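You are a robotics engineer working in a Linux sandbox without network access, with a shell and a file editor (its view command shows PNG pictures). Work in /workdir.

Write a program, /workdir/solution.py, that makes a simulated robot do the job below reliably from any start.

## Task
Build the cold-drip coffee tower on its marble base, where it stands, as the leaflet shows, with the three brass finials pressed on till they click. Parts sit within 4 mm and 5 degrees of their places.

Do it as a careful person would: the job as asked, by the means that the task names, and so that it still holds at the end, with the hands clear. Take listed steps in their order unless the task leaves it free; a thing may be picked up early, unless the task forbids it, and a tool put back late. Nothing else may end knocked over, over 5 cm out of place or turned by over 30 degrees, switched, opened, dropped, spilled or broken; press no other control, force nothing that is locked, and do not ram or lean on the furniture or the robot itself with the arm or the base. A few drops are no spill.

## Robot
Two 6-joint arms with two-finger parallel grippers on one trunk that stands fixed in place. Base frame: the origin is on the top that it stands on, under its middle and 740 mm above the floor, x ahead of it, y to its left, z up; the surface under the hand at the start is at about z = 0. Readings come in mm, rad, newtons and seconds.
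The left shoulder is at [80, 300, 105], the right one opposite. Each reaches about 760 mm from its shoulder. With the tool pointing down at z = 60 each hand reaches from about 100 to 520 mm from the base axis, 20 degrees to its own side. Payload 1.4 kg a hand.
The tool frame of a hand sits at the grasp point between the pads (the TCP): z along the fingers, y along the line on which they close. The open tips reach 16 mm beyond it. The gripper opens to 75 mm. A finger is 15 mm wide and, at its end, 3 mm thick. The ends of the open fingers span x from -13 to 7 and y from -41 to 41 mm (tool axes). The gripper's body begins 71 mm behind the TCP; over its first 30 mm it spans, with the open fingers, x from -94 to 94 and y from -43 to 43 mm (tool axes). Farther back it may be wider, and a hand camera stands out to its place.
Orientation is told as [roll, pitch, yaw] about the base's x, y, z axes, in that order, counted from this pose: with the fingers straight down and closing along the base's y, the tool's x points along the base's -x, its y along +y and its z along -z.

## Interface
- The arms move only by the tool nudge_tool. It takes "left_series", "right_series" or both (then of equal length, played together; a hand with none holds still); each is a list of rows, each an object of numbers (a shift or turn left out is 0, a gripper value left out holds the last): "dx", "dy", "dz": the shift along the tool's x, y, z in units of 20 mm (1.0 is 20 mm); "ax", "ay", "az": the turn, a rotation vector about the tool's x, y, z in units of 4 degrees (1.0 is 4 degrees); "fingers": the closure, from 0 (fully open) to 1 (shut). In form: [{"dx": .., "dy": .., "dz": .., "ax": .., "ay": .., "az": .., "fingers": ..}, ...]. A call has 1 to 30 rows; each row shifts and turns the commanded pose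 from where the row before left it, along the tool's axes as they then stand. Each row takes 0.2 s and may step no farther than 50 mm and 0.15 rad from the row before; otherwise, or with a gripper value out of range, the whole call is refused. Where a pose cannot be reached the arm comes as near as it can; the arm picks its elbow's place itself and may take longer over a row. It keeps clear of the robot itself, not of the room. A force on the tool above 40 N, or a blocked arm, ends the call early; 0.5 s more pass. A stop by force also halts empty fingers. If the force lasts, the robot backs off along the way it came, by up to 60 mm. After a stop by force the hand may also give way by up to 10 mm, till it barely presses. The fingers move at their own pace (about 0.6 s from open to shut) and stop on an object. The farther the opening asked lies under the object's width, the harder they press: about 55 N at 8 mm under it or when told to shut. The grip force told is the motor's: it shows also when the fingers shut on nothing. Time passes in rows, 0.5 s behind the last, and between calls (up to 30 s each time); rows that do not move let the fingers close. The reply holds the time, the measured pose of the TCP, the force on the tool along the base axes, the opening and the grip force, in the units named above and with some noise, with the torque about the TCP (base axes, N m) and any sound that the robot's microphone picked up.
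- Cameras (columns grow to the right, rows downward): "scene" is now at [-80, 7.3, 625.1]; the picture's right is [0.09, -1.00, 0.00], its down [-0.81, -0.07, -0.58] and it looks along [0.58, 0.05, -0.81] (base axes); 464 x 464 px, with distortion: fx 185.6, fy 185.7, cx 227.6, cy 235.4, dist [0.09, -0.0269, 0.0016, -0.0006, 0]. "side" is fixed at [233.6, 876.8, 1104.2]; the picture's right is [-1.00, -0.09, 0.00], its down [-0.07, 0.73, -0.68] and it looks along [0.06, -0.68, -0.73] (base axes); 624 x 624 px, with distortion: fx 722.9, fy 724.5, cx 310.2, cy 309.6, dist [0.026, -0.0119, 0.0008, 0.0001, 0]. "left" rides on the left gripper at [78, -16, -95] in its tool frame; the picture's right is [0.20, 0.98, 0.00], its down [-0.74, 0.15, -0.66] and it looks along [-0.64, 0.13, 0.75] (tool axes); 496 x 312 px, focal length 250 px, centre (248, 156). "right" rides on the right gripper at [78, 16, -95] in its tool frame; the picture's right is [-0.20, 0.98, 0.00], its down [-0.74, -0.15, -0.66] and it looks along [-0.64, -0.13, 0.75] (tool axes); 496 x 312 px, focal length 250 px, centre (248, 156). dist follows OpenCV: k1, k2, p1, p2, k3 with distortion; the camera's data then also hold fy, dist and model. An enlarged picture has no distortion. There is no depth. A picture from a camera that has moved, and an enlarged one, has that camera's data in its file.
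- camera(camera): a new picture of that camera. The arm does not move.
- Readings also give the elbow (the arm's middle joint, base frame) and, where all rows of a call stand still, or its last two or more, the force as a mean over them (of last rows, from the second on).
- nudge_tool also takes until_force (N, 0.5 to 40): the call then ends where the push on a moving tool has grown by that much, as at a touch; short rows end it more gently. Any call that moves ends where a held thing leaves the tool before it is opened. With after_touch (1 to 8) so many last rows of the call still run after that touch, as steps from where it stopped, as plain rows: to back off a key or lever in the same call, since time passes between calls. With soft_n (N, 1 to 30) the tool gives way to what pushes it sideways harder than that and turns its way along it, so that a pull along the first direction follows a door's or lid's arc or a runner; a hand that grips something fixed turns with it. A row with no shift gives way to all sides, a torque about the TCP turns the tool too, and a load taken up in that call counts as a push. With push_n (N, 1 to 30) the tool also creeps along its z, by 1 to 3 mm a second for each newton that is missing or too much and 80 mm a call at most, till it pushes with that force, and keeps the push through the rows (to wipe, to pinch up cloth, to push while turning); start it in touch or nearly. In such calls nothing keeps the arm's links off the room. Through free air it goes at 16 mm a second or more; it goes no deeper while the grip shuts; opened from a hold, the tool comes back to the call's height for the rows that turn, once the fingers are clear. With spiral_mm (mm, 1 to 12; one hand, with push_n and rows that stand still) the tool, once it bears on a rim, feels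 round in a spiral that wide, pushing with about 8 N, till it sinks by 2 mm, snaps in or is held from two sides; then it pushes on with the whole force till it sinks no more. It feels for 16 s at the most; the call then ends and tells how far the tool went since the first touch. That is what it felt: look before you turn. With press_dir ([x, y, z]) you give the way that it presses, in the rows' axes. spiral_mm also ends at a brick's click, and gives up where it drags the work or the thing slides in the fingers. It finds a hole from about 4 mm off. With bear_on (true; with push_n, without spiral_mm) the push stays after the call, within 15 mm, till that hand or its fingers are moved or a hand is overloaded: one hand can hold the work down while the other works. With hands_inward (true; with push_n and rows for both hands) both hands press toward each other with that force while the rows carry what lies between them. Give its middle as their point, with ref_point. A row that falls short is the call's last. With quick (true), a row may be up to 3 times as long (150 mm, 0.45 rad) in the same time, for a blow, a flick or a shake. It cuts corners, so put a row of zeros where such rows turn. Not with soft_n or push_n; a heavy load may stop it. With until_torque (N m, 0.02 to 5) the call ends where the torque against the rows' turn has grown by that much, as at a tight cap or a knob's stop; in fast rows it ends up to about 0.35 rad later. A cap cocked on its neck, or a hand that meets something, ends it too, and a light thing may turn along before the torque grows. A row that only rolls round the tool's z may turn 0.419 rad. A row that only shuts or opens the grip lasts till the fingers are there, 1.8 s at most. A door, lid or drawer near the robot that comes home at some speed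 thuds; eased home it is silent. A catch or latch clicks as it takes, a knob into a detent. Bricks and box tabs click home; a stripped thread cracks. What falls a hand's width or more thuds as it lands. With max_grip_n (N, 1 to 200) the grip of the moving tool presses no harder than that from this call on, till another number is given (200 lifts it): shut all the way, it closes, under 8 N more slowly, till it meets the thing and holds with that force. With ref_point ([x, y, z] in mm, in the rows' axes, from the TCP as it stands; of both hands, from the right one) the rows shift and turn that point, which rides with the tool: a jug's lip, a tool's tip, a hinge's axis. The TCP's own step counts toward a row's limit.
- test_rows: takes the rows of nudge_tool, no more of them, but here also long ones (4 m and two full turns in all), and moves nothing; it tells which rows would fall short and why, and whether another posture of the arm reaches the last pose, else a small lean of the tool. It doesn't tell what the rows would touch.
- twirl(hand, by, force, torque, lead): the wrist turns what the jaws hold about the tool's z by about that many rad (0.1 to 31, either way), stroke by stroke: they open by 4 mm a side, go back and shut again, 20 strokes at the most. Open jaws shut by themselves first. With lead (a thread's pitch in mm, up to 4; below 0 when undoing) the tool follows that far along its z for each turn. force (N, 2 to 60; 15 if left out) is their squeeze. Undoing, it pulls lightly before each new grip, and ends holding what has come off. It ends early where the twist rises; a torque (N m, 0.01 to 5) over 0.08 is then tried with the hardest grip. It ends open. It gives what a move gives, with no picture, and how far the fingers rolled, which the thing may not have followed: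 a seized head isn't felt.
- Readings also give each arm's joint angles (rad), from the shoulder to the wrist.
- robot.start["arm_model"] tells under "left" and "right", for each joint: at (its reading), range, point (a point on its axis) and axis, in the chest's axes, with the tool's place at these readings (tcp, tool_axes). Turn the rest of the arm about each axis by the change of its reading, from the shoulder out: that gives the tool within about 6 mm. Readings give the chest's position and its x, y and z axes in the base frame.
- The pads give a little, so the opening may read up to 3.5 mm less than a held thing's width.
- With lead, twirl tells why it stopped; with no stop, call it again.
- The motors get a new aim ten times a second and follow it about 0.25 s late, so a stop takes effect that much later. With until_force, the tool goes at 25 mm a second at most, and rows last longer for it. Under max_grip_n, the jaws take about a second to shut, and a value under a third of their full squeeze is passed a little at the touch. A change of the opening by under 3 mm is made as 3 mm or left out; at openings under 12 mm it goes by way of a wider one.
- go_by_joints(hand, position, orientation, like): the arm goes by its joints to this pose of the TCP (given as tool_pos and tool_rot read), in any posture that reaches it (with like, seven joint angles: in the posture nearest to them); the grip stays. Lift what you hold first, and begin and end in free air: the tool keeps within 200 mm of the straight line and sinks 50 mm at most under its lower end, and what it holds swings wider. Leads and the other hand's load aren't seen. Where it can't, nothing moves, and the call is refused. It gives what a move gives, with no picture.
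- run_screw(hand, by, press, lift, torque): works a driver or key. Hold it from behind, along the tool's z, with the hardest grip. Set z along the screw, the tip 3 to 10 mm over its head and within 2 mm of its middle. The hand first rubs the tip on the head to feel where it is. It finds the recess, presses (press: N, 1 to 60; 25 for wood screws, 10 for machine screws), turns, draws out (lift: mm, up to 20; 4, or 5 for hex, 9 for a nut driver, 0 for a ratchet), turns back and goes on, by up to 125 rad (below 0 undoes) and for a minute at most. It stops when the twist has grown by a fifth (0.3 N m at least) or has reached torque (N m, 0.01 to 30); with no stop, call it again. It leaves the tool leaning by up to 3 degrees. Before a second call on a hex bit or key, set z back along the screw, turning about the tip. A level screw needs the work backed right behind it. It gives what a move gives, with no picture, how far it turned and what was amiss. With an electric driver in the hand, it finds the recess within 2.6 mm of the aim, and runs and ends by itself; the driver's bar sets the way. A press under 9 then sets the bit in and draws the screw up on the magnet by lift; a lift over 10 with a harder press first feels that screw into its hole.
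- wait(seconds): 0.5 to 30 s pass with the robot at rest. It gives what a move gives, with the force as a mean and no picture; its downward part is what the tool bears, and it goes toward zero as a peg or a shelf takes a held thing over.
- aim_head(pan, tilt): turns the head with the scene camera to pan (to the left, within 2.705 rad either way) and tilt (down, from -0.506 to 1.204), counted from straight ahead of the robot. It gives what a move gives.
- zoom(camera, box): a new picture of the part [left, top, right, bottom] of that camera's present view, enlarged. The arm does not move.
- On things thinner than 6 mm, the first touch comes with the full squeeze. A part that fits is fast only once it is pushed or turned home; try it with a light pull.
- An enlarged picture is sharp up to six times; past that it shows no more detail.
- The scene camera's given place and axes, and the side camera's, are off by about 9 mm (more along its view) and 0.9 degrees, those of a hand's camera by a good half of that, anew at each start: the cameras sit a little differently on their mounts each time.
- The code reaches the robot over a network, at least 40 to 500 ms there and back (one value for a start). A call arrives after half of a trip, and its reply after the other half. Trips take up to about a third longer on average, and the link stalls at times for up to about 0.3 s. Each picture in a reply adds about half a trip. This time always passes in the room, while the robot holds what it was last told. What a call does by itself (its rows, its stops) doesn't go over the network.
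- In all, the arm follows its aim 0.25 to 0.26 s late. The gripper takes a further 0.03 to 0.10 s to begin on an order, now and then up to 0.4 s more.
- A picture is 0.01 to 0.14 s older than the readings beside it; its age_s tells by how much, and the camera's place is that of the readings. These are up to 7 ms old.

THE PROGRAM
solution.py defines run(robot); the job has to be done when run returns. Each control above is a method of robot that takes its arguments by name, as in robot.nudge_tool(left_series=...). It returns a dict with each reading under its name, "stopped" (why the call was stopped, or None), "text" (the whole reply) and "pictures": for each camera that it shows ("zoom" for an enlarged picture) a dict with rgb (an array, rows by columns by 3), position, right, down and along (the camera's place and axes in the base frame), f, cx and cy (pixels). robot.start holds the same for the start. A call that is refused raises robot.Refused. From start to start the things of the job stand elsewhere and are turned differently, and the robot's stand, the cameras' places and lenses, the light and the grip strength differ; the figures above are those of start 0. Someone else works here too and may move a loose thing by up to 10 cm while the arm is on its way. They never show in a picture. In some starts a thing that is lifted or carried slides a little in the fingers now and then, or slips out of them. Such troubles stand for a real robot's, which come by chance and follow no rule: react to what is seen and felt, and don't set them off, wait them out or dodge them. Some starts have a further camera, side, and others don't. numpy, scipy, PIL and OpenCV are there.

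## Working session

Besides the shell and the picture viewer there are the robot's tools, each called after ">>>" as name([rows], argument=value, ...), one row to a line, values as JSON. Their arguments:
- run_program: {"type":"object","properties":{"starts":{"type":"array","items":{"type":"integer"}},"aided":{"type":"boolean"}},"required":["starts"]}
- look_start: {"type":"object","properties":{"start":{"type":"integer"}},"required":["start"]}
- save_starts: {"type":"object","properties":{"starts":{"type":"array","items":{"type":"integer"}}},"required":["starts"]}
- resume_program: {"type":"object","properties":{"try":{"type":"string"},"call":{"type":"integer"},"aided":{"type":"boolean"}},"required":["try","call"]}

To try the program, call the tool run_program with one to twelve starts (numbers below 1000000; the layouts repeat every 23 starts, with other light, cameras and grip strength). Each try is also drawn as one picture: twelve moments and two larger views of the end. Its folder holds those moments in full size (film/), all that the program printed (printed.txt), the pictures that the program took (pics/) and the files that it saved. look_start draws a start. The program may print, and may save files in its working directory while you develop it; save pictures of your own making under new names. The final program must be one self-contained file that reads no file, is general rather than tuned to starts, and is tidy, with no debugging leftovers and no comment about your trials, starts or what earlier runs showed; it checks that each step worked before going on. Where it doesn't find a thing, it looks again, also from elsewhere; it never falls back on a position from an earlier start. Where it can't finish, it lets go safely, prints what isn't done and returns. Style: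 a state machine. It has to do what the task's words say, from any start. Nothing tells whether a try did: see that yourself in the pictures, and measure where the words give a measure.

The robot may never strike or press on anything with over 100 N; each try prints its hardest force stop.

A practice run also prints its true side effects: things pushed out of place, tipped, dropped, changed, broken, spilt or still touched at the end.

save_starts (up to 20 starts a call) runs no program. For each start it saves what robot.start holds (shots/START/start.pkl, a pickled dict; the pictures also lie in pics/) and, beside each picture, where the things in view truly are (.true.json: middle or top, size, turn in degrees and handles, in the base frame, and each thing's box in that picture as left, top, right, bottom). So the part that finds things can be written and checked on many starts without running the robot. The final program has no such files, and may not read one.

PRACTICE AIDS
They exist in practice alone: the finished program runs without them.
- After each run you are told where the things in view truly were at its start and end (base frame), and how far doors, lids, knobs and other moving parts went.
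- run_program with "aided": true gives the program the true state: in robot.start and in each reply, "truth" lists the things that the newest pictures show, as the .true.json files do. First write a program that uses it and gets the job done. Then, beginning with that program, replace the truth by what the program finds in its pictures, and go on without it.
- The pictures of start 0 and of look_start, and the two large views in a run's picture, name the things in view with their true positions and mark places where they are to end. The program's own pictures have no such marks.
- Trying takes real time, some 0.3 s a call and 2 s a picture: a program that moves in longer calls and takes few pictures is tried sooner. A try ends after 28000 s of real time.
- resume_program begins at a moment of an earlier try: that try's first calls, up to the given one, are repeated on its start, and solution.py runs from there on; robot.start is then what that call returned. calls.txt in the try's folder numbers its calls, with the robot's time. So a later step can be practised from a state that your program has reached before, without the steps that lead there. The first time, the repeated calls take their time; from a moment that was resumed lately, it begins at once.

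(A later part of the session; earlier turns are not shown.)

```bash
cd /workdir && cat src/k_job.py
```

```text
# --------------------------------------------------------------------------------------------------------- job

MOST_SETBACKS = 10
ABSENT = 0.48
GIVE_PER_NEWTON = 0.35
SLIP = spread(5, 8 * DEG)
NUDGE = spread(6, 6 * DEG, 3)


@dataclass(eq=False)
class Step:
    """A step of the leaflet: a part of this kind goes to this point of the parts that the carrying steps placed."""
    name: str
    kind: Kind
    carriers: list
    point: tuple
    part: Body = None
    setbacks: int = 0
    failed: list = field(default_factory=list)

    def seat(self):
        """The pose that the part is to have: level, and turned to the pins where several parts carry it."""
        points = np.array([apply(step.part.pose, np.array([self.point], float))[0] for step in self.carriers])
        spokes = (points - points.mean(0)) @ [1, 1j, 0]
        spin = np.angle(np.vdot(np.array(PINS) @ [1, 1j], spokes)) if len(points) > 1 else 0
        return pose(points.mean(0), turn(2, spin))

    def fits(self, part):
        """Whether a part sits well in this step's place."""
        seat = self.seat()
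        return (norm(part.middle - along(seat, self.kind.height / 2)) < 3.2
                and angle_between(part.pose[:3, 2], UP) < 4 * DEG)

    def below(self):
        """The steps that carry this one, and those that carry them."""
        return self.carriers + [step for carrier in self.carriers for step in carrier.below()]


def leaflet(base):
    """The steps in their order."""
    base = Step('base', BASE, [], (), base)
    carafe = Step('carafe', CARAFE, [base], (0, 0, BASE_TOP))
    long_posts = [Step(f'long post {i + 1}', LONG_POST, [base], (*pin, BASE_TOP)) for i, pin in enumerate(PINS)]
    lower = Step('lower shelf', SHELF, long_posts, (0, 0, LONG_POST.height - PIN_LENGTH))
    cup = Step('brew cup', CUP, [lower], (0, 0, SHELF_TOP - STEP))
    disc = Step('filter disc', FILTER, [cup], (0, 0, STEP + 3))
    screen = Step('drip screen', SCREEN, [cup], (0, 0, CUP.height - HANDLING[SCREEN].depth))
    short_posts = [Step(f'short post {i + 1}', SHORT_POST, [below], (0, 0, LONG_POST.height - PIN_LENGTH + SHELF_TOP))
                   for i, below in enumerate(long_posts)]
    upper = Step('upper shelf', SHELF, short_posts, (0, 0, SHORT_POST.height - PIN_LENGTH))
    finials = [Step(f'finial {i + 1}', FINIAL, [below], (0, 0, SHORT_POST.height - PIN_LENGTH + SHELF_TOP))
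               for i, below in enumerate(short_posts)]
    tank = Step('water tank', TANK, [upper], (0, 0, SHELF_TOP - STEP))
    lid = Step('lid', LID, [tank], (0, 0, TANK.height - HANDLING[LID].depth))
    return [carafe, long_posts[0], long_posts[2], long_posts[1], lower, cup, disc, screen, *short_posts, upper,
            *finials, tank, lid]


class State(Enum):
    RISE = auto()
    SURVEY = auto()
    CHOOSE = auto()
    FIND = auto()
    REACH = auto()
    GRASP = auto()
    CARRY = auto()
    SEAT = auto()
    PRESS = auto()
    RELEASE = auto()
    CHECK = auto()
    RECOVER = auto()
    LET_GO = auto()
    WITHDRAW = auto()
    END = auto()


GIVING_UP = {State.LET_GO: State.WITHDRAW, State.WITHDRAW: State.END}


class Job:
    """The state machine. Each state is the method of that name and returns the next; a setback leads to RECOVER."""

    def __init__(self, robot):
        self.robot, self.world = robot, World(robot.start)
        self.hands = Hands(robot, self.world)
        self.eyes = Eyes(self.hands)
        self.step = Step('survey', None, [], ())
        self.steps, self.plan, self.fit, self.empty_sag = [], None, None, None

    def run(self, state=State.RISE):
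        while state is not State.END:
            dbg_state(self, state)  #dbg
            try:
                state = getattr(self, state.name.lower())()
            except (Setback, self.robot.Refused) as setback:
                print(f'{self.step.name}: {setback}')
                dbg('SETBACK', self.step.name, setback)  #dbg
                self.step.setbacks += 1
                state = State.RECOVER if self.step.setbacks < 2 * MOST_SETBACKS else GIVING_UP.get(state, State.LET_GO)
        undone = [step.name for step in self.steps if not step.part] if self.steps else ['the whole tower']
        print('Not done: ' + ', '.join(undone) if undone else 'The tower is built.')

    @property
    def handling(self):
        return HANDLING[self.step.kind] if self.plan.rest is None else putting_by(self.step.kind)

    def goal(self):
        return self.step.seat() if self.plan.rest is None else self.plan.rest

    def target(self, height):
        """The tool's pose that has the part so high over its goal."""
        return shifted(self.goal() @ self.fit, height * UP) @ inverse(self.plan.part.local)

    def offset(self):
        return between(self.goal() @ self.fit, self.plan.part.pose)

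    def loose_parts(self):
        placed = [step.part for step in self.steps]
        return [thing for thing in self.world.things if thing.kind in KIT and thing not in placed]

    def landmarks(self):
        """The things that show where the goal is, the one that bears the part first."""
        if self.plan.rest is not None:
            return [self.world.mat]
        steps = self.step.below() + [step for step in self.steps if step.kind is SHELF and step.part]
        parts = [step.part for step in steps if along(step.part.pose, step.kind.height)[2] > self.goal()[2, 3] - 125]
        return list(dict.fromkeys(parts))

    def watch(self, leeway, own=True):
        """Measures the part and its goal with the idle arm's camera and the working one's. Returns the part's supports."""
        arm, part = self.plan.arm, self.plan.part
        things, frame = self.landmarks() + [part], frame_round(part.kind, [part.pose, self.goal()], 25)
        cameras = [(arm, None)] * own + [(self.world.other(arm), frame)]
        supports = [self.eyes.look(camera, things, points, {part: leeway}).get(part) for camera, points in cameras]
        dbg('   offset', dbg_twist(self.goal() @ self.fit, part.pose), 'F', arm.force, 'doubt %.2f' % self.world.doubt(part, things[0]))  #dbg
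        return [support for support in supports if support is not None]

    def post_observer(self, height):
        """Takes the idle arm's camera to a new view of the spot so high over the goal."""
        arm, part = self.plan.arm, self.plan.part
        return self.eyes.aim(self.world.other(arm), self.goal()[:3, 3] + height * UP, max(2 * part.kind.radius, 40),
                             200, 35 * DEG, [arm.camera.pose[:3, 3]], [part])

    def confirm(self, test, leeway):
        """Watches the part at its goal; from two more sides if it shows badly or fails the test. Returns its supports."""
        supports = self.watch(leeway)
        for _ in range(2):
            if max(supports, default=0) >= self.world.LEAST_SUPPORT and test():
                break
            self.world.loosen(self.plan.part, leeway / 9)
            if self.post_observer(self.plan.part.kind.height / 2):
                supports += self.watch(leeway, own=False)
        return supports

    def rise(self):
        """Lifts the hands from among the parts."""
        for arm in self.world.arms:
            self.hands.set_fingers(arm, 30)
            if not self.hands.slide(arm, arm.foot @ pose((325, 0, 235), turn(1, -33 * DEG) @ DOWNWARD), 14):
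                raise Setback(f'the {arm.side} hand was stopped as it rose')
        return State.SURVEY

    def survey(self):
        """Finds the base and the parts, and looks again from other sides while some are missing."""
        for _ in range(3):
            self.eyes.survey()
            if not self.eyes.missing():
                break
        self.steps = leaflet(self.world.base)
        return State.CHOOSE

    def choose(self):
        """Takes the next step of the leaflet and plans which arm takes which part, and how."""
        world, step = self.world, next((step for step in self.steps if not step.part), None)
        if step is None or step.setbacks >= MOST_SETBACKS:
            return State.WITHDRAW
        self.step, self.plan = step, None
        parts = [thing for thing in self.loose_parts() if thing.kind is step.kind]
        if world.uncharted or not parts or not all(thing.sure for thing in world.things):
            return State.FIND
        leaning = [part for part in parts if 5 * DEG < angle_between(part.pose[:3, 2], UP) < 30 * DEG]
        self.plan = (leaning and plan_move(world, leaning, step.seat(), step.failed)
                     or plan_move(world, parts, step.seat(), step.failed)
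                     or cheapest(filter(None, (plan_detour(world, part, step.seat(), step.failed) for part in parts))))
        if not self.plan:
            for part in parts:
                part.sure = False
            raise Setback('no grasp serves')
        dbg(step.name, self.plan.arm.side, 'cost', round(self.plan.cost, 1), 'slant', round(math.atan2(-self.plan.grasp[2, 0], -self.plan.grasp[2, 2]) / DEG), 'from', self.plan.part.middle.round(), self.plan.part.pose[:3, 2], 'rest', self.plan.rest is not None and self.plan.rest[:3, 2:].T)  #dbg
        return State.REACH

    def find(self):
        """Looks for a lost part round its last place, at a doubtful one closely, or else over the whole table."""
        world = self.world
        doubtful = [thing for thing in world.things if not thing.sure]
        if world.uncharted:
            self.step.setbacks += 1
            self.eyes.search_round(world.uncharted[-1])
            world.uncharted.pop()
            if self.eyes.missing() and not world.uncharted:
                self.eyes.survey()
        elif doubtful:
            self.eyes.inspect(doubtful[0])
        else:
            self.step.setbacks += 2
            self.eyes.survey()
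        return State.CHOOSE

    def reach(self):
        """Brings the open hand up to the part, and sees that it and its neighbours are still there."""
        world, arm, part = self.world, self.plan.arm, self.plan.part
        opening = HANDLING[part.kind].opening
        self.hands.park(world.other(arm))
        self.hands.set_fingers(arm, min(opening, arm.opening))
        self.hands.go(arm, arm.joints(stand_off(world, arm, part.pose @ self.plan.grasp, opening)))
        world.loosen(part, spread(2, 1 * DEG, 0.5))
        near = [thing for thing in world.things if norm(thing.middle - part.middle) < 110 + thing.kind.radius]
        supports = self.eyes.look(arm, list(dict.fromkeys(near + self.loose_parts())), leeway={part: NUDGE})
        for thing in self.loose_parts():
            thing.sure = supports.get(thing, 1) >= ABSENT
        if supports.get(part, 1) < ABSENT:
            world.lose(part)
            raise Setback('the part is not where it was')
        if supports.get(part, 1) < world.LEAST_SUPPORT:
            part.sure = False
            raise Setback('the part does not lie as it did')
        self.hands.set_fingers(arm, opening)
        return State.GRASP

    def grasp(self):
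        """Closes in on the part, grips it, lifts it and measures how it sits in the hand."""
        world, hands, arm, part = self.world, self.hands, self.plan.arm, self.plan.part
        handling, tool = HANDLING[part.kind], part.pose @ self.plan.grasp
        start = stand_off(world, arm, tool, arm.opening)
        hands.steer(arm, start, 3, 2)
        hands.steer(arm, twist(start, 0.6 * between(start, tool)), 1, 1)
        if self.eyes.look(arm, [part]).get(part, 1) < ABSENT:
            part.sure = False
            hands.slide(arm, start)
            raise Setback('the part is not between the fingers')
        hands.steer(arm, part.pose @ self.plan.grasp, 1, 3, 6)
        hands.set_fingers(arm, 0, max_grip_n=handling.squeeze)
        dbg('   gap', arm.opening, 'for', handling.grips[0][1])  #dbg
        if not handling.holds(arm.opening):
            part.sure = False
            hands.set_fingers(arm, handling.opening)
            hands.slide(arm, start)
            raise Setback('the fingers have missed the part')
        local = inverse(arm.tool()) @ part.pose
        world.put(part, shifted(local, [0, -(local @ self.plan.grasp)[1, 3], 0]), spread(1.5, 2 * DEG), holder=arm)
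        arm.held, self.empty_sag = part, arm.sag
        hands.steer(arm, shifted(arm.tool(), handling.rise * UP), 2.5, 3, 6)
        self.eyes.look(arm, [part], leeway={part: SLIP})
        dbg('   in hand', dbg_twist(inverse(self.plan.grasp), part.local), 'gap', arm.opening)  #dbg
        return State.CARRY

    def carry(self):
        """Brings the part over its goal, and has the idle arm look on until both are known well."""
        world, arm, part = self.world, self.plan.arm, self.plan.part
        cost, self.fit = plan_placing(world, arm, self.goal(), self.handling)
        if np.isinf(cost):
            self.put_by()
            return State.CARRY
        self.hands.park(world.other(arm))
        self.hands.go(arm, arm.joints(self.target(self.handling.depth + HOVER)))
        world.loosen(part, spread(1, 1.5 * DEG))
        self.eyes.look(arm, self.landmarks() + [part], leeway={part: SLIP})
        for _ in range(3 if self.plan.rest is None else 0):
            if self.post_observer(self.handling.depth + HOVER):
                supports = self.watch(SLIP, own=False)
                if max(supports, default=0) >= world.LEAST_SUPPORT and world.doubt(part, self.landmarks()[0]) < 0.9:
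                    break
        return State.SEAT

    def put_by(self):
        """Changes the plan so that the part in the hand is set down for a new grasp."""
        plan = plan_putting_by(self.world, self.plan, self.step.seat())
        if not plan:
            raise Setback('the part cannot be set down as it is held')
        self.plan = plan

    def seat(self):
        """Lowers the part into its seat; where it catches, it is rocked under a light push."""
        hands, arm, handling = self.hands, self.plan.arm, self.handling
        hands.steer(arm, self.target(handling.depth + 6), 1, 2)
        self.watch(SLIP)
        hands.steer(arm, self.target(handling.depth + 3), 0.6, 4)
        hands.heard = ''
        height, push = self.lower(), 0
        while height > handling.fall + handling.proud:
            push += 1.5
            if push > 6:
                raise Setback('the part does not go into its place')
            height = self.rock(height, push)
        if push:
            hands.slide(arm, self.target(height), push=0.3, learn=0)
        self.world.strain(arm)

        def seated():
            offset = self.offset()
            return max(norm(offset[:2]), offset[2] - handling.fall) < handling.proud + 1

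        self.confirm(seated, SLIP)
        if not seated():
            raise Setback('the part is not in its place')
        return State.PRESS if handling.press else State.RELEASE

    def lower(self):
        """Goes down, in short steps at the seat's mouth, till the part is home or stays behind. Returns its height."""
        arm, handling = self.plan.arm, self.handling
        aim = height = self.offset()[2]
        while height > handling.fall + 0.8 and height - aim < 7:
            aim = min(aim, height) - min(5 if height > handling.depth - 4 else 12, height - handling.fall + 3)
            if not self.hands.slide(arm, self.target(aim), 3, learn=0):
                raise Setback('the hand was stopped as it lowered the part')
            height = self.offset()[2]
            dbg('   aim %.1f' % aim, 'reads', dbg_twist(self.goal() @ self.fit, self.plan.part.pose), 'F', arm.force)  #dbg
            arm.sag = arm.sag + 0.3 * (arm.joints(self.target(height)) - arm.q)
        return height

    def rock(self, height, push):
        """Circles the part under a push, so that its chamfers guide it, for as long as it sinks. Returns its height."""
        arm, a = self.plan.arm, np.arange(15) * math.pi / 3
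        circles = (2 + push / 2) * np.sin(a * 3 / 14)[:, None] * np.c_[np.cos(a), np.sin(a), 0 * a]
        before = np.inf
        while self.handling.fall + 0.8 < height < before - 1.5:
            if not self.hands.follow(arm, arm.joints(shifted(self.target(height), circles)), push=push, learn=0):
                raise Setback('the hand was stopped as it rocked the part')
            before, height = height, self.offset()[2] + GIVE_PER_NEWTON * push
            dbg('   push', push, 'reads', dbg_twist(self.goal() @ self.fit, self.plan.part.pose), 'F', arm.force)  #dbg
        return height

    def press(self):
        """Pushes a finial straight down in short pulses, harder each time, until it is heard to click."""
        arm = self.plan.arm
        for rows, force in enumerate(np.linspace(19, self.handling.press, 3), 2):
            q = arm.joints(self.target(self.offset()[2]))
            forces = np.r_[4, 8, 10, np.full(rows, force), 10, 5, 2]
            commands = q + arm.sag + forces[:, None] * arm.lead_per_newton(q)
            self.hands.play(arm, np.clip(commands, JOINT_LOW + 0.004, JOINT_HIGH - 0.004))
            dbg('   press', force, self.hands.heard, 'reads', dbg_twist(self.goal() @ self.fit, self.plan.part.pose), 'F', arm.force)  #dbg
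            if 'snap' in self.hands.heard:
                self.step.part = self.plan.part
                return State.RELEASE
        raise Setback('the finial does not click')

    def release(self):
        """Takes the strain off the arm, opens the fingers and backs off."""
        world, arm, part = self.world, self.plan.arm, self.plan.part
        arm.sag = self.empty_sag
        self.hands.slide(arm, self.target(self.offset()[2] - 1), learn=0)
        self.hands.set_fingers(arm, self.handling.opening)
        arm.held = None
        settled = self.goal() @ pose(R=self.fit[:3, :3] @ alignment(UP, self.fit[2, :3]))
        world.put(part, settled, spread(1.5, 1.5 * DEG, 3, 0.5 * DEG), anchor=self.landmarks()[0])
        world.strain(arm)
        if not self.hands.slide(arm, stand_off(world, arm, arm.tool(), arm.opening), 6):
            raise Setback('the hand was stopped as it left the part')
        return State.CHECK

    def check(self):
        """Sees whether the part sits in its place; if not, it counts as a loose part again."""
        part = self.plan.part
        if self.plan.rest is not None:
            part.sure = False
            self.step.setbacks += 1
            return State.CHOOSE
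        supports = self.confirm(lambda: self.step.fits(part), NUDGE)
        if not self.step.part:
            if max(supports, default=1) < ABSENT:
                self.world.lose(part)
                raise Setback('the part has not stayed in its place')
            if not self.step.fits(part):
                raise Setback('the part sits askew')
        self.step.part = part
        self.eyes.aims.clear()
        return State.CHOOSE

    def recover(self):
        """After a setback: a part that is still in the hand is lifted clear and tried again, or put by."""
        if not self.steps:
            return State.SURVEY if self.step.setbacks < MOST_SETBACKS else State.WITHDRAW
        if not self.plan:
            return State.CHOOSE
        world, arm, part = self.world, self.plan.arm, self.plan.part
        self.step.failed.append(self.plan)
        if not arm.held:
            return State.CHOOSE
        self.hands.call('wait', seconds=1)
        if arm.opening < 3:
            print(f'{self.step.name}: the part has slipped out of the fingers')
            arm.held, arm.sag = None, self.empty_sag
            world.lose(part)
            return State.CHOOSE
        world.strain(arm)
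        world.loosen(part, SLIP / 4)
        self.hands.slide(arm, shifted(arm.tool(), self.clearing_lift() * UP), 5, learn=0)
        self.eyes.look(arm, [part], leeway={part: SLIP})
        if self.step.setbacks % 4 == 0 or self.step.setbacks >= MOST_SETBACKS:
            self.put_by()
        return State.CARRY

    def clearing_lift(self):
        """How far the part in the hand has to rise to be clear of its goal."""
        rise = self.handling.depth + HOVER - (self.plan.part.pose - self.goal())[2, 3]
        return max(rise, 8) if norm((self.plan.part.pose - self.goal())[:2, 3]) < 30 else 8

    def let_go(self):
        """Gives up: a part that is still in a hand is lowered till it touches something, and let go there."""
        for arm in self.world.arms:
            if arm.held:
                aim = arm.tool()
                while (arm.tool() - aim)[2, 3] < 12 and self.hands.slide(arm, aim := shifted(aim, -10 * UP), 4, learn=0):
                    pass
                self.hands.slide(arm, arm.tool(), learn=0)
                self.hands.set_fingers(arm, HANDLING[arm.held.kind].opening)
                self.world.put(arm.held, arm.held.pose, NUDGE)
                arm.held, arm.sag = None, self.empty_sag
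                self.hands.slide(arm, stand_off(self.world, arm, arm.tool(), arm.opening), 6)
        return State.WITHDRAW

    def withdraw(self):
        """Takes both hands clear of the tower."""
        for arm in sorted(self.world.arms, key=lambda arm: bool(self.plan) and arm is self.plan.arm):
            self.hands.park(arm)
        return State.END


def run(robot):
    Job(robot).run()
```

```bash
cd /workdir && cat src/gs_search.py dbg.py
```

```text
# --------------------------------------------------------------------------------------------------- searching

# Mean and spread of log(red / green), log(green / blue) and log(green), taking the mat for a neutral grey.
MATERIALS = {name: np.array(colour, np.float32) for name, colour in {
    'table': [(0.234, 0.295, -0.075), (0.05, 0.06, 0.2)],
    'mat': [(0.01, 0.015, 0.02), (0.03, 0.035, 0.15)],
    'black': [(0, 0, -1.2), (0.09, 0.09, 0.35)],
    'white': [(0.01, 0, 0.45), (0.03, 0.04, 0.15)],
    'steel': [(0, 0.01, -0.3), (0.03, 0.04, 0.2)],
    'oak': [(0.28, 0.45, -0.5), (0.04, 0.06, 0.16)],
    'cork': [(0.34, 0.42, -0.53), (0.06, 0.09, 0.2)],
    'walnut': [(0.28, 0.21, -0.85), (0.06, 0.08, 0.3)],
    'brass': [(0.25, 0.9, -0.15), (0.09, 0.28, 0.42)],
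    'amber': [(0.45, 0.73, -0.45), (0.06, 0.18, 0.14)],
    'blue': [(-0.32, -0.25, -0.33), (0.07, 0.06, 0.18)]}.items()}
BACKGROUND = ('table', 'mat', 'black')
VOXEL = 6
SEARCH_LOW, SEARCH_HIGH = np.array([70, -570, 0]), np.array([700, 570, 170])
LEAN = 14 * DEG
COARSE_SHIFTS = np.transpose(grid(np.linspace(-9, 9, 9), np.linspace(-9, 9, 9), [-3, 0, 3, 6]))
FINE_SHIFTS = np.transpose(grid(*[np.linspace(-1.5, 1.5, 3)] * 3))


def log_colours(view):
    red, green, blue = np.moveaxis(np.log(cv2.pyrDown(view.picture['rgb']) + np.float32(4)), -1, 0)
    return np.stack([red - green, green - blue, green], -1)


def colour_cast(views):
    """By how much a camera's colours are off, judged by the wooden top that fills much of its views."""
    colours = np.vstack([log_colours(view).reshape(-1, 3) for view in views])
    return np.median(colours[np.abs(colours[:, :2].sum(1) - 0.575) < 0.225], 0) - MATERIALS['table'][0]


def likelihood(colours, material):
    mean, deviation = MATERIALS[material]
    return np.exp(-0.5 * np.sum(np.square((colours - mean) / deviation), -1)) / deviation.prod()


class Search:
    """Finds things in a set of views: their colour tells where they may be, and their edges decide."""
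    LEAST, SURE = 11.5, 19

    def __init__(self, world, views):
        self.world, self.views = world, views
        self.colours = [log_colours(view) - view.arm.colour_cast for view in views]
        self.in_sight = [self.uncovered(view) for view in views]
        self.floors = self.floor_points()
        top = np.maximum(SEARCH_HIGH, (self.floors[:, 2].max() + 60) * UP)
        self.shape = tuple(((top - SEARCH_LOW) // VOXEL).astype(int))

    @staticmethod
    def uncovered(view):
        """Where no arm is in the way, for the pixels of log_colours."""
        rows, columns = grid(np.arange(1.5, view.size[1], 4), np.arange(1.5, view.size[0], 4))
        points = view.eye + 300 * view.rays(np.c_[columns, rows])
        covered = view.own_arm.hides(view.eye, points, own=True) | view.other_arm.hides(view.eye, points, own=False)
        return ~covered.reshape(view.size[::-1] // 4).repeat(2, 0).repeat(2, 1)

    def floor_points(self):
        """Where a thing may rest: on the table, on the mat and on the tops of wide, level things."""
        x, y = grid(*(np.arange(low, high, VOXEL) for low, high in zip(SEARCH_LOW[:2], SEARCH_HIGH)))
        points = np.c_[x, y, 0 * x]
        if not self.world.mat:
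            return points + MAT_TOP * UP
        local = apply(inverse(self.world.mat.pose), points)[:, None, :2]
        on_mat, *others = ((local > ROOM[1:, 0, :2]) & (local < ROOM[1:, 1, :2])).all(2).T
        floors = [(points + MAT_TOP * on_mat[:, None] * UP)[~np.any(others, 0)]]
        for thing in self.world.things:
            for _, outer, _, top, *at in thing.kind.tubes[thing.kind.tubes[:, 1] > 50]:
                centre = apply(thing.pose, np.array([[*at, top]]))[0]
                floors.append(points[norm(points[:, :2] - centre[:2]) < outer] + centre * UP)
        return np.vstack(floors)

    def unexplained(self, view):
        """A weight for the pixels of log_colours that is low on the known things."""
        weight = np.ones(view.size[::-1] // 2, np.float32)
        a = np.arange(16) * math.pi / 8
        for thing in self.world.things:
            for _, outer, bottom, top, x, y in thing.kind.tubes:
                rims = np.vstack([np.c_[x + (outer + 3) * np.cos(a), y + (outer + 3) * np.sin(a), 0 * a + z] for z in (bottom, top)])
                pixels, depth = view.project(apply(thing.pose, rims))
                if depth.min() > 30:
                    cv2.fillConvexPoly(weight, cv2.convexHull(np.int32(pixels / 2 + 0.5)), 0.06)
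        return weight

    def volume(self, material):
        """For each voxel, how much more the views show the material there than round about it."""
        totals = np.zeros(self.shape + (2,), np.float32)
        for view, colours, in_sight in zip(self.views, self.colours, self.in_sight):
            own, weight = likelihood(colours, material), in_sight * self.unexplained(view)
            layers = np.dstack([weight * own / (own + sum(likelihood(colours, other) for other in BACKGROUND) + 2), weight])
            lens = np.c_[view.focal * LEVEL[:, :2] / 2, np.r_[view.centre / 2, 1]] @ view.pose[:3, :3].T
            (x, y, z), corner = VOXEL * lens.T, lens @ (SEARCH_LOW - view.eye)
            found = [cv2.warpPerspective(layers, np.c_[y, x, corner + level * z], self.shape[1::-1],
                                         flags=cv2.INTER_LINEAR | cv2.WARP_INVERSE_MAP) for level in range(self.shape[2])]
            depth = sum(np.float32(k * step[2]) for k, step in zip(np.indices(self.shape, sparse=True), (x, y, z)))
            depth = np.maximum(depth + np.float32(corner[2]), 1e-3)
            totals += np.stack(found, 2) * np.minimum(np.minimum(depth / 80, 350 / depth), 1)[..., None] ** 2
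        shares = totals[..., 0] / (totals[..., 1] + 0.7)
        return shares - 0.8 * cv2.blur(shares, (17, 17))

    def cells(self, points):
        """The flat index into a volume for each of these offsets from its corner."""
        return np.rint(points / VOXEL).astype(int) @ [self.shape[1] * self.shape[2], self.shape[2], 1]

    @staticmethod
    def stances(kind):
        """The poses, over the origin, in which a thing of this kind may rest or lean."""
        leaning = kind.resting(np.full(8, LEAN), np.arange(8) * math.pi / 4)
        return kind.stances(24) if len(kind.spins) > 1 else np.vstack([leaning, kind.stances(24)])

    def free(self, kind, T):
        """Whether a thing at this pose would keep out of the known things."""
        spheres = kind.spheres()
        return all((tube_distances(apply(T, spheres[:, :3]), tube_rows(thing.pose, thing.kind.tubes)).min(1)
                    > 0.2 * spheres[:, 3] - 3).all() for thing in self.world.things)

    def suspects(self, kind, count):
        """Yields for up to count spots, the likeliest first, the poses in which the thing may be there."""
        stances, volume, cells = self.stances(kind), self.volume(kind.coat[0]), self.cells(self.floors - SEARCH_LOW)
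        coats = self.cells(apply(stances, kind.coat_points()))
        matches = np.array([volume.take(coat[:, None] + cells, mode='clip').mean(0) for coat in coats])
        favour = np.where(stances[:, 2, 2, None] > 0.999, 1.4, 1)
        for _ in range(8 * count):
            stance, place = np.unravel_index(np.argmax(matches * favour), matches.shape)
            best, distances = matches[stance, place], norm((self.floors - self.floors[place]) * [1, 1, 6])
            if best < 0.08 or not count:
                return
            near = np.flatnonzero(distances < 10 + kind.height / 5)
            places = near[np.argmax(matches[:, near], 1)]
            shares = matches[np.arange(len(stances)), places] / best
            poses = [shifted(stances[i], self.floors[places[i]]) for i in np.argsort(-shares) if shares[i] > 0.7]
            poses = [T for T in poses if self.free(kind, T)]
            matches[np.ix_(shares > 0.7, distances < 10 + kind.radius / 2)] = 0
            if poses:
                count -= 1
                self.best = best  #dbg
                yield poses

    def sights(self, kind, T, count):
        """The views that show most of a thing at this pose, each with its test for hidden points."""
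        sights = [(view, self.world.hidden_test(view)) for view in self.views]
        sizes = [len(Outline(view, kind, T, hidden, 8)) for view, hidden in sights]
        return [sights[i] for i in np.argsort(sizes)[::-1][:count] if sizes[i] >= max(sizes) / 3 and sizes[i] > 4]

    @staticmethod
    def edge_match(sights, kind, T, shifts, blur):
        """How well the thing's edges lie on those of the views, blurred by so many mm, for each of the shifts."""
        total, count = np.zeros(len(shifts)), 30
        for view, hidden in sights:
            outline = Outline(view, kind, T, hidden, 6)
            maps = view.edge_maps(power_of_two(blur * view.focal / norm(view.eye - T[:3, 3])))
            pixels = outline.pixels + np.tensordot(shifts, outline.drift[..., :3], (1, 2))
            total += view.lookup(maps, direction_layers(outline.normals), pixels).sum(1)
            count += len(outline)
        return total / count

    def trial(self, kind, poses):
        """Fits the thing at one spot. Returns the score of the best fit and its pose."""
        sights, results = self.sights(kind, poses[0], 4), [(0, None)]
        if len(sights) >= min(2, len(self.views)):
            matches = np.array([self.edge_match(sights, kind, T, COARSE_SHIFTS, 2.2) for T in poses])
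            for i in np.argsort(-matches.max(1))[:5]:
                T = shifted(poses[i], COARSE_SHIFTS[np.argmax(matches[i])])
                covariance = spread(3, 7 * DEG)
                first = Outline(sights[0][0], kind, T, sights[0][1])
                start = first.search(covariance / 4) if len(sights) == 1 and len(first) else np.zeros(6)
                fit = fit_edges(sights, kind, T, covariance, start)
                if fit and self.free(kind, T := twist(T, fit.step)):
                    results.append((np.mean([self.edge_match([sight], kind, T, FINE_SHIFTS, 0.3).max() for sight in sights]), T))
        self.results = sorted((round(r[0]) for r in results), reverse=True)  #dbg
        return max(results, key=lambda result: result[0])

    def find(self, kind, count):
        """Adds up to count things of this kind to the world and returns them."""
        found, doubtful = [], []

        def accept(score, T):
            if len(found) < count and score > self.LEAST and self.free(kind, T):
                found.append(self.world.add(kind, T, spread(3, 4 * DEG), anchor=self.world.base))
                found[-1].sure = score > self.SURE and kind is not FINIAL

        for poses in self.suspects(kind, count + 3):
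            score, T = self.trial(kind, poses)
            dbg('   trial', kind.name, self.results, 'colour %.2f' % self.best, T is not None and (along(T, kind.height / 2).round(), T[:3, 2]))  #dbg
            if score > self.SURE:
                accept(score, T)
            else:
                doubtful.append((score, T))
            if len(found) == count:
                break
        for score, T in sorted(doubtful, key=lambda result: -result[0]):
            accept(score, T)
        return found




# ---- development hooks
import pickle, time, os, traceback
np.set_printoptions(suppress=True, linewidth=200, precision=2)
DBG = {'calls': 0, 'views': 0, 'truth': [], 'log': open('log.txt', 'w')}
def dbg(*a):
    print(*a, file=DBG['log'], flush=True)
def dbg_twist(A, B):
    d = between(A, B); return '%s %s' % (d[:3].round(1), (d[3:] / DEG).round(1))
def dbg_call(hands, control, arguments, reply):
    DBG['calls'] += 1
    known = ('time', 'left_', 'right_', 'left joints allow', 'right joints allow', 'chest', 'head pan', 'stops so', 'stopped', 'text', 'pictures', 'truth')
    odd = {k: v for k, v in reply.items() if not k.startswith(known)}
    if reply['stopped'] or odd or 'push_n' in arguments:
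        dbg('   !!', reply['stopped'], odd, [l for l in reply['text'].split('\n') if not l.startswith(known)][:6])
def dbg_state(job, state):
    w = job.world
    dbg('[%s] t=%.0f cpu=%.0f call=%d' % (state.name, w.readings['time'], time.process_time(), DBG['calls']))
    if state in (State.CHOOSE, State.SEAT, State.RECOVER):
        robot = job.robot; job.hands.robot = job.robot = None
        readings, w.readings = w.readings, {k: v for k, v in w.readings.items() if k != 'pictures'}
        with open('state_%d.pkl' % DBG['calls'], 'wb') as f: DbgPickler(f).dump((job, state.name))
        job.hands.robot = job.robot = robot; w.readings = readings
    if STOP and eval(STOP): raise KeyError('stop')
class DbgPickler(pickle.Pickler):
    def persistent_id(self, o):
        if isinstance(o, (Kind, type)):
            for k, v in globals().items():
                if v is o: return k
        return None
class DbgUnpickler(pickle.Unpickler):
    def persistent_load(self, k): return globals()[k]
def dbg_draw(world, view, things, scale=1.5):
    im = cv2.resize((255 * (view.picture['rgb'][:, :, ::-1] / 255) ** 0.7).astype(np.uint8), None, fx=scale, fy=scale, interpolation=cv2.INTER_CUBIC)
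    for t in things:
        o = Outline(view, t.kind, t.pose, world.hidden_test(view, [t]), 7)
        for p in (o.pixels + 0.5) * scale - 0.5: cv2.circle(im, (int(p[0] * 16), int(p[1] * 16)), 10, (0, 255, 0), -1, cv2.LINE_AA, 4)
    return im[::-1, ::-1]
def dbg_pack(view):
    return dict(side=view.arm.side, pose=view.pose, pic={k: v for k, v in view.picture.items() if k != 'rgb'}, png=cv2.imencode('.png', view.picture['rgb'])[1],
                readings={k: v for k, v in view.readings.items() if k != 'pictures'})
def dbg_views(views):
    with open('set_%d.pkl' % DBG['calls'], 'wb') as f: pickle.dump([dbg_pack(v) for v in views], f)
    dbg('   set_%d' % DBG['calls'], len(views))
def dbg_view(world, view, things, supports):
    DBG['views'] += 1
    cv2.imwrite('v%03d.jpg' % DBG['views'], dbg_draw(world, view, things))
    with open('v%03d.pkl' % DBG['views'], 'wb') as f:
        pickle.dump(dict(dbg_pack(view), things=[(t.kind.name, t.pose, t.holder is not None, t in things) for t in world.things],
                         arms=[(a.q, a.errors.copy(), a.opening) for a in world.arms]), f)
    dbg('   v%03d' % DBG['views'], view.arm.side[0], 'lock', getattr(view, 'locked', None), ' '.join('%s:%.2f' % (t.kind.name.split()[0], s) for t, s in supports.items()))
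STOP = ''
def run(robot):
    try:
        if RESUME:
            with open(RESUME, 'rb') as f: job, state = DbgUnpickler(f).load()
            job.hands.robot = job.robot = robot; DBG['calls'] = int(RESUME.split('_')[-1][:-4])
            job.run(State[state])
        else:
            Job(robot).run()
    except Exception:
        dbg(traceback.format_exc()); print(traceback.format_exc()[-300:])
```

```bash
cd /workdir && cat lg.sh; grep -n "^lid\|SETBACK lid\|trial lid" runs/018_start23/log.txt | cut -c1-220 | head -60
```

```text
#!/bin/bash
# lg.sh run 'from-regex' 'to-regex'
awk "/$2/{f=1} f{print} f&&/$3/&&!/$2/{exit}" runs/$1/log.txt | cut -c1-${W:-150}
17:   trial lid [20, 20, 20, 20, 15, 0] colour 0.55 (array([ 636., -222.,   14.]), array([-0.02,  0.01,  1.  ]))
876:lid right cost 3.3 slant 40 from [ 635. -225.   14.] [0. 0. 1.] rest [[  -0.     -0.      1.  ]
914:   trial lid [7, 6, 5, 5, 4, 0] colour 0.50 (array([ 560., -118.,   28.]), array([-0.67,  0.03, -0.74]))
915:   trial lid [7, 5, 5, 4, 3, 0] colour 0.48 (array([ 572., -118.,   18.]), array([-0.67,  0.01, -0.74]))
916:   trial lid [9, 7, 4, 0] colour 0.46 (array([556., -99.,  17.]), array([-0.6 , -0.31, -0.74]))
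917:   trial lid [6, 6, 0] colour 0.40 (array([ 547., -101.,   23.]), array([-0.51, -0.34, -0.79]))
921:   trial lid [5, 4, 4, 3, 0] colour 0.20 (array([ 560., -100.,   29.]), array([-0.71,  0.15, -0.68]))
922:   trial lid [6, 4, 3, 0] colour 0.17 (array([565., -98.,  19.]), array([-0.68,  0.  , -0.73]))
923:   trial lid [8, 8, 6, 5, 0] colour 0.10 (array([ 529., -109.,   32.]), array([ 0.6 , -0.3 , -0.74]))
924:   trial lid [0] colour 0.14 False
929:SETBACK lid the left arm was stopped on its way
935:   trial lid [6, 6, 4, 4, 3, 0] colour 0.29 (array([561., -93.,  28.]), array([-0.7 ,  0.01, -0.72]))
936:   trial lid [6, 6, 6, 3, 0] colour 0.23 (array([ 564., -114.,   28.]), array([-0.67, -0.21, -0.72]))
937:   trial lid [5, 5, 5, 4, 0] colour 0.23 (array([558., -85.,  20.]), array([-0.58, -0.49, -0.65]))
938:   trial lid [8, 7, 7, 6, 6, 0] colour 0.15 (array([ 529., -107.,   32.]), array([ 0.46,  0.35, -0.82]))
958:   trial lid [3, 3, 3, 2, 2, 0] colour 0.35 (array([ 166., -377.,   19.]), array([-0.2 ,  0.6 , -0.77]))
959:   trial lid [4, 4, 3, 3, 3, 0] colour 0.24 (array([ 166., -388.,   22.]), array([-0.04,  0.26,  0.96]))
960:   trial lid [4, 3, 2, 2, 0] colour 0.30 (array([ 169., -535.,   23.]), array([-0.19,  0.68, -0.71]))
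961:   trial lid [4, 3, 3, 2, 2, 0] colour 0.20 (array([ 195., -415.,   16.]), array([ 0.76, -0.13, -0.63]))
981:SETBACK lid the left arm was stopped on its way
987:SETBACK lid the right arm was stopped on its way
```

```bash
cd /workdir && grep -n "^lid\|SETBACK lid\|trial lid" runs/018_start36/log.txt | cut -c1-220 | head -50; echo; grep -n "^lid\|SETBACK lid\|trial lid" runs/018_start41/log.txt | cut -c1-220 | head -30; echo; for s in 24 29 43; do grep -n "^lid\|SETBACK lid" runs/018_start$s/log.txt | cut -c1-220; done
```

```text
17:   trial lid [20, 19, 19, 19, 19, 0] colour 0.52 (array([ 623., -202.,   15.]), array([-0.04,  0.01,  1.  ]))
847:lid right cost 3.3 slant 40 from [ 624. -202.   15.] [0. 0. 1.] rest [[   0.      0.      1.  ]
885:   trial lid [6, 4, 3, 3, 3, 0] colour 0.51 (array([573., -92.,  22.]), array([-0.58,  0.38, -0.72]))
886:   trial lid [16, 16, 14, 9, 0] colour 0.46 (array([ 555., -112.,    8.]), array([-0.26,  0.52, -0.82]))
887:   trial lid [7, 6, 4, 0] colour 0.42 (array([ 537., -119.,   28.]), array([-0.6 ,  0.3 , -0.74]))
888:   trial lid [7, 7, 5, 4, 4, 0] colour 0.39 (array([ 538., -100.,   26.]), array([-0.84,  0.01, -0.55]))
891:SETBACK lid no grasp serves
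897:   trial lid [11, 9, 6, 5, 0] colour 0.36 (array([534., -90.,  20.]), array([-0.55, -0.03, -0.83]))
898:   trial lid [10, 9, 9, 6, 3, 0] colour 0.32 (array([540., -88.,  14.]), array([-0.58, -0.03, -0.81]))
899:   trial lid [13, 11, 11, 10, 9, 0] colour 0.20 (array([ 529., -104.,   34.]), array([ 0.17, -0.4 ,  0.9 ]))
900:   trial lid [15, 14, 11, 10, 0] colour 0.25 (array([521., -98.,  27.]), array([ 0.61,  0.2 , -0.76]))
903:SETBACK lid no grasp serves
909:   trial lid [15, 9, 6, 4, 4, 0] colour 0.48 (array([541., -73.,  19.]), array([-0.49,  0.1 , -0.87]))
910:   trial lid [9, 8, 6, 5, 3, 0] colour 0.48 (array([527., -61.,  20.]), array([-0.16, -0.79, -0.6 ]))
911:   trial lid [12, 12, 11, 11, 8, 0] colour 0.28 (array([555., -62.,  21.]), array([ 0.22, -0.18,  0.96]))
912:   trial lid [13, 12, 9, 6, 4, 0] colour 0.38 (array([524., -51.,  28.]), array([-0.26,  0.32,  0.91]))
915:SETBACK lid no grasp serves
921:   trial lid [12, 12, 9, 0] colour 0.39 (array([531., -88.,  19.]), array([-0.45, -0.31, -0.84]))
922:   trial lid [12, 11, 10, 9, 7, 0] colour 0.30 (array([521., -96.,  31.]), array([-0.29,  0.02, -0.96]))
923:   trial lid [11, 10, 10, 10, 9, 0] colour 0.20 (array([524., -81.,  29.]), array([-0.1 ,  0.35,  0.93]))
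924:   trial lid [9, 8, 4, 3, 3, 0] colour 0.27 (array([542., -80.,  22.]), array([0.31, 0.26, 0.91]))
927:SETBACK lid no grasp serves
933:   trial lid [10, 9, 6, 6, 5, 0] colour 0.37 (array([ 514., -120.,   25.]), array([-0.14,  0.58, -0.8 ]))
934:   trial lid [2, 2, 2, 1, 1, 0] colour 0.20 (array([ 573., -130.,   26.]), array([ 0.52, -0.38, -0.76]))
935:   trial lid [11, 11, 11, 11, 8, 0] colour 0.18 (array([ 526., -113.,   31.]), array([0.34, 0.08, 0.94]))
936:   trial lid [4, 0] colour 0.22 (array([ 551., -119.,   33.]), array([-0.6 ,  0.19, -0.77]))
940:   trial lid [4, 4, 4, 4, 3, 0] colour 0.13 (array([ 669., -107.,   21.]), array([ 0.26, -0.05,  0.96]))
941:   trial lid [4, 3, 3, 2, 2, 0] colour 0.17 (array([ 616., -115.,   19.]), array([-0.63,  0.33, -0.7 ]))
942:   trial lid [4, 3, 3, 3, 2, 0] colour 0.17 (array([627., -92.,  19.]), array([-0.69, -0.21, -0.69]))
943:   trial lid [3, 3, 3, 3, 0] colour 0.12 (array([602.,  99.,  28.]), array([0.11, 0.13, 0.99]))
948:   trial lid [6, 5, 4, 4, 4, 0] colour 0.35 (array([543., -64.,  35.]), array([-0.66, -0.19, -0.73]))
949:   trial lid [5, 5, 4, 4, 0] colour 0.31 (array([ 560., -108.,   26.]), array([-0.65,  0.02, -0.76]))
950:   trial lid [6, 5, 4, 3, 0] colour 0.31 (array([ 272., -526.,   26.]), array([-0.37,  0.58, -0.73]))
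951:   trial lid [0] colour 0.22 False
971:   trial lid [10, 9, 8, 8, 7, 0] colour 0.26 (array([ 518., -103.,   36.]), array([ 0.39, -0.35, -0.85]))
972:   trial lid [6, 5, 4, 4, 3, 0] colour 0.24 (array([ 564., -112.,   18.]), array([-0.66, -0.03, -0.75]))
973:   trial lid [5, 3, 3, 3, 2, 0] colour 0.22 (array([ 117., -321.,   21.]), array([ 0.75,  0.06, -0.65]))
974:   trial lid [0] colour 0.15 False
994:   trial lid [4, 3, 3, 3, 3, 0] colour 0.21 (array([ 207., -410.,   15.]), array([-0.54,  0.37, -0.76]))
995:   trial lid [5, 4, 3, 3, 0] colour 0.28 (array([ 257., -521.,   15.]), array([-0.26,  0.52, -0.81]))
996:   trial lid [5, 4, 3, 3, 3, 0] colour 0.18 (array([ 246., -518.,   17.]), array([ 0.23,  0.55, -0.8 ]))
997:   trial lid [0] colour 0.18 False

21:   trial lid [20, 20, 20, 20, 20, 0] colour 0.56 (array([ 587., -153.,   13.]), array([-0.02,  0.03,  1.  ]))
1137:lid right cost 3.1 slant 40 from [ 586. -155.   15.] [0.   0.02 1.  ] rest [[ -0.     0.     1.  ]
1174:   trial lid [12, 7, 6, 5, 5, 0] colour 0.50 (array([501., -71.,  19.]), array([-0.36,  0.41, -0.84]))
1175:   trial lid [10, 9, 5, 5, 3, 0] colour 0.50 (array([527., -69.,  22.]), array([-0.59, -0.37, -0.72]))
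1176:   trial lid [12, 9, 4, 0] colour 0.49 (array([499., -53.,  19.]), array([-0.23, -0.52, -0.83]))
1177:   trial lid [9, 7, 4, 0] colour 0.38 (array([505., -49.,  18.]), array([-0.55, -0.41, -0.73]))
1180:SETBACK lid no grasp serves
1186:   trial lid [9, 8, 7, 4, 4, 0] colour 0.51 (array([514., -55.,  14.]), array([-0.48,  0.51, -0.71]))
1187:   trial lid [8, 7, 7, 5, 0] colour 0.50 (array([527., -33.,  23.]), array([-0.23, -0.65, -0.73]))
1188:   trial lid [10, 8, 7, 6, 2, 0] colour 0.47 (array([501., -55.,  24.]), array([-0.51,  0.36, -0.79]))
1189:   trial lid [10, 9, 4, 0] colour 0.43 (array([501., -55.,  24.]), array([-0.5 ,  0.35, -0.79]))
1193:   trial lid [8, 5, 5, 0, 0] colour 0.14 (array([636., 110.,  13.]), array([-0.05,  0.01,  1.  ]))
1194:   trial lid [7, 6, 5, 5, 5, 0] colour 0.19 (array([472., -75.,  30.]), array([ 0.49, -0.57, -0.66]))
1195:   trial lid [5, 3, 3, 2, 2, 0] colour 0.19 (array([ 649., -113.,   15.]), array([-0.71, -0.01, -0.7 ]))
1196:   trial lid [7, 7, 7, 7, 6, 0] colour 0.18 (array([457., -78.,  21.]), array([ 0.69, -0.08, -0.72]))
1201:   trial lid [5, 5, 5, 4, 3, 0] colour 0.31 (array([506., -28.,  32.]), array([-0.62, -0.15, -0.77]))
1202:   trial lid [4, 4, 3, 3, 0] colour 0.29 (array([ 312., -489.,   25.]), array([ 0.26,  0.69, -0.68]))
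1203:   trial lid [6, 5, 5, 5, 3, 0] colour 0.28 (array([514., -63.,  35.]), array([-0.63, -0.28, -0.72]))
1204:   trial lid [0] colour 0.26 False
1223:SETBACK lid the left arm was stopped on its way
1247:SETBACK lid the left arm was stopped on its way
1288:   trial lid [6, 4, 4, 4, 4, 0] colour 0.37 (array([503., -78.,  27.]), array([-0.64,  0.47, -0.6 ]))
1289:   trial lid [6, 6, 5, 4, 4, 0] colour 0.32 (array([500., -76.,  27.]), array([-0.74,  0.3 , -0.6 ]))
1290:   trial lid [5, 5, 4, 4, 3, 0] colour 0.19 (array([348., 480.,  21.]), array([-0.61,  0.05, -0.79]))
1291:   trial lid [3, 0] colour 0.27 (array([376., 166., 182.]), array([-0.65, -0.09, -0.76]))
1346:   trial lid [4, 4, 4, 4, 3, 0] colour 0.40 (array([ 310., -491.,   23.]), array([ 0.29,  0.64, -0.72]))
1347:   trial lid [0] colour 0.30 False
1348:   trial lid [4, 4, 4, 4, 0] colour 0.29 (array([ 339., -491.,   20.]), array([ 0.4 ,  0.52, -0.75]))
1349:   trial lid [0] colour 0.27 False

794:lid right cost 3.6 slant 45 from [ 645. -365.   15.] [0. 0. 1.] rest False
814:lid right cost 2.4 slant 60 from [ 568. -242.   20.] [0.22 0.   0.97] rest False
765:lid right cost 2.4 slant 60 from [ 581. -253.   20.] [0.22 0.   0.98] rest False
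```

```bash
cd /workdir && sed -n 380,470p runs/018_start41/log.txt | grep -v "steer" | cut -c1-170
```

```text
[SEAT] t=844 cpu=198 call=445
   v112 l lock 0.79 filter:0.84 brew:0.81 shelf:0.85
   v113 r lock 0.82 brew:0.81 filter:0.86 shelf:0.87 long:0.83
   offset [ 0.8  0.9 63. ] [-0.1 -0.2  0.1] F [-0.12  0.2  -0.29] doubt 0.25
   aim 53.4 reads [-0.   0.2 53. ] [0.2 0.4 0. ] F [1.2 0.3 0.3]
   aim 48.0 reads [ 0.8  0.1 48.3] [0.1 0.  0. ] F [ 0.1  0.8 -0.1]
   aim 36.0 reads [-0.4 -0.  36.6] [ 0.  0. -0.] F [ 0.2 -0.3  0.2]
   aim 24.0 reads [-0.1 -0.3 24.3] [ 0.1  0.1 -0. ] F [-0.4 -0.3  0.4]
   aim 12.0 reads [-0.6 -0.  13.4] [-0.  -0.1 -0. ] F [ 0.6 -1.3  0. ]
   aim 1.6 reads [-0.2  0.   2.6] [0.1 0.  0.1] F [ 0.4 -1.3  0.4]
   v114 l lock 0.75 brew:0.76 shelf:0.86
   v115 r lock 0.8 brew:0.82 shelf:0.84 long:0.77 long:0.80
   offset [ 0.1 -0.1  2.7] [-0.  -0.1 -0.1] F [ 0.5  -0.5   0.34] doubt 0.59
   v116 r lock 0.78 brew:0.80 shelf:0.84 long:0.81 long:0.85
   offset [ 0.2 -0.1  2.6] [-0.  -0.1 -0.1] F [ 0.41 -0.2   0.17] doubt 1.77
   v117 r lock 0.78 brew:0.80 shelf:0.85 long:0.85 long:0.84
   offset [ 0.2 -0.1  2.6] [-0.  -0.1 -0.2] F [ 0.6  -0.26  0.31] doubt 2.43
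[RELEASE] t=874 cpu=202 call=467
[CHECK] t=879 cpu=202 call=470
   v118 l lock 0.74 brew:0.78 shelf:0.79
   v119 r lock 0.76 brew:0.78 shelf:0.85 long:0.85 long:0.84
   offset [0. 0. 0.] [-0.1 -0.   0. ] F [-0.76  0.25 -0.92] doubt 1.50
   v120 r lock 0.77 shelf:0.85 brew:0.82 long:0.81 long:0.84
   offset [-0. -0.  0.] [-0. -0. -0.] F [-0.53  0.25 -0.45] doubt 2.50
   v121 r lock 0.75 brew:0.82 shelf:0.83 long:0.72 long:0.85 filter:0.86
   offset [-0.5  0.5  4. ] [-0.7  0.2 -0. ] F [-0.5   0.32 -0.62] doubt 2.25
SETBACK filter disc the part sits askew
[RECOVER] t=893 cpu=205 call=479
[CHOOSE] t=893 cpu=205 call=479
filter disc left cost 2.8 slant 35 from [387. 101. 188.] [0.   0.01 1.  ] rest False
[REACH] t=893 cpu=205 call=479
   v122 l lock 0.73 brew:0.73 shelf:0.84 shelf:0.85 drip:0.67 short:0.64 short:0.46 mat:0.85 filter:0.85
[GRASP] t=902 cpu=206 call=483
   v123 l lock 0.77 
   gap 12.7 for 14
   v124 l lock 0.73 filter:0.84
   in hand [ 2.  -0.1  0.1] [0.  0.4 0.1] gap 12.7
[CARRY] t=913 cpu=207 call=491
   v125 l lock 0.79 filter:0.84 brew:0.82 shelf:0.87
   v126 r lock 0.74 brew:0.81 filter:0.86 shelf:0.86 long:0.81
   offset [-0.2  0.1 69.6] [ 0.7  0.5 -0.1] F [-0.12  0.09 -0.24] doubt 0.26
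[SEAT] t=927 cpu=209 call=497
   v127 l lock 0.79 filter:0.85 brew:0.80 shelf:0.85
   v128 r lock 0.74 brew:0.79 filter:0.85 shelf:0.86 long:0.82
   offset [-1.  -0.6 60.5] [-0.1  0.3  0.2] F [ 0.46 -0.56  0.09] doubt 0.22
   aim 52.7 reads [-0.7 -0.2 52.9] [0.1 0.  0.3] F [1.  0.5 0.6]
   aim 47.7 reads [-0.1 -0.5 46.4] [-0.2  0.  -0.2] F [ 1.2 -1.1  1.5]
   aim 34.4 reads [ 0.5 -0.1 33.1] [-0.1  0.2 -0. ] F [ 0.1 -0.2  0.2]
   aim 21.1 reads [-0.3  0.1 19. ] [-0.2  0.2  0.1] F [ 0.8 -0.5 -0.8]
   aim 7.0 reads [-0.4  0.1  5.9] [0.2 0.1 0.2] F [0.8 0.  0. ]
   v129 l lock 0.77 brew:0.77 shelf:0.87
   v130 r lock 0.73 brew:0.79 shelf:0.86 long:0.81
   offset [-0.  -0.   6.1] [0.2 0.  0.2] F [0.39 0.   0.21] doubt 0.59
   v131 r lock 0.8 shelf:0.85 brew:0.78 long:0.87 long:0.77 long:0.88
   offset [-0.2 -0.1  5.9] [0.2 0.  0.2] F [ 0.49 -0.11  0.09] doubt 1.77
   v132 r lock 0.73 brew:0.75 shelf:0.86 long:0.84
   offset [-0.2 -0.3  5.6] [ 0.1 -0.1  0.1] F [ 0.48 -0.34 -0.09] doubt 2.44
[RELEASE] t=955 cpu=215 call=516
[CHECK] t=960 cpu=215 call=519
   v133 l lock 0.76 brew:0.75 shelf:0.83
   v134 r lock 0.76 brew:0.81 shelf:0.85 long:0.84
   offset [0. 0. 0.] [-0. -0.  0.] F [-0.77  0.37 -0.89] doubt 1.50
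   v135 r lock 0.79 shelf:0.85 brew:0.83 long:0.81 long:0.84
   offset [-0. -0.  0.] [-0. -0. -0.] F [-0.54  0.18 -0.55] doubt 2.50
   v136 r lock 0.78 brew:0.82 shelf:0.84 long:0.71 long:0.80 filter:0.86
   offset [-0.8 -0.5  3.1] [ 0.3 -0.2 -0. ] F [-0.77 -0.04 -0.7 ] doubt 2.32
SETBACK filter disc the part sits askew
[RECOVER] t=975 cpu=218 call=528
[CHOOSE] t=975 cpu=218 call=528
[FIND] t=975 cpu=218 call=528
   v137 r lock 0.77 
   set_533 1
   trial short post [37, 35, 27, 19, 12, 0] colour 0.53 (array([317., -44.,  73.]), array([0.01, 0.  , 1.  ]))
   v138 r lock None 
[CHOOSE] t=983 cpu=221 call=533
filter disc left cost 3.2 slant 35 from [386. 100. 187.] [-0. -0.  1.] rest False
```

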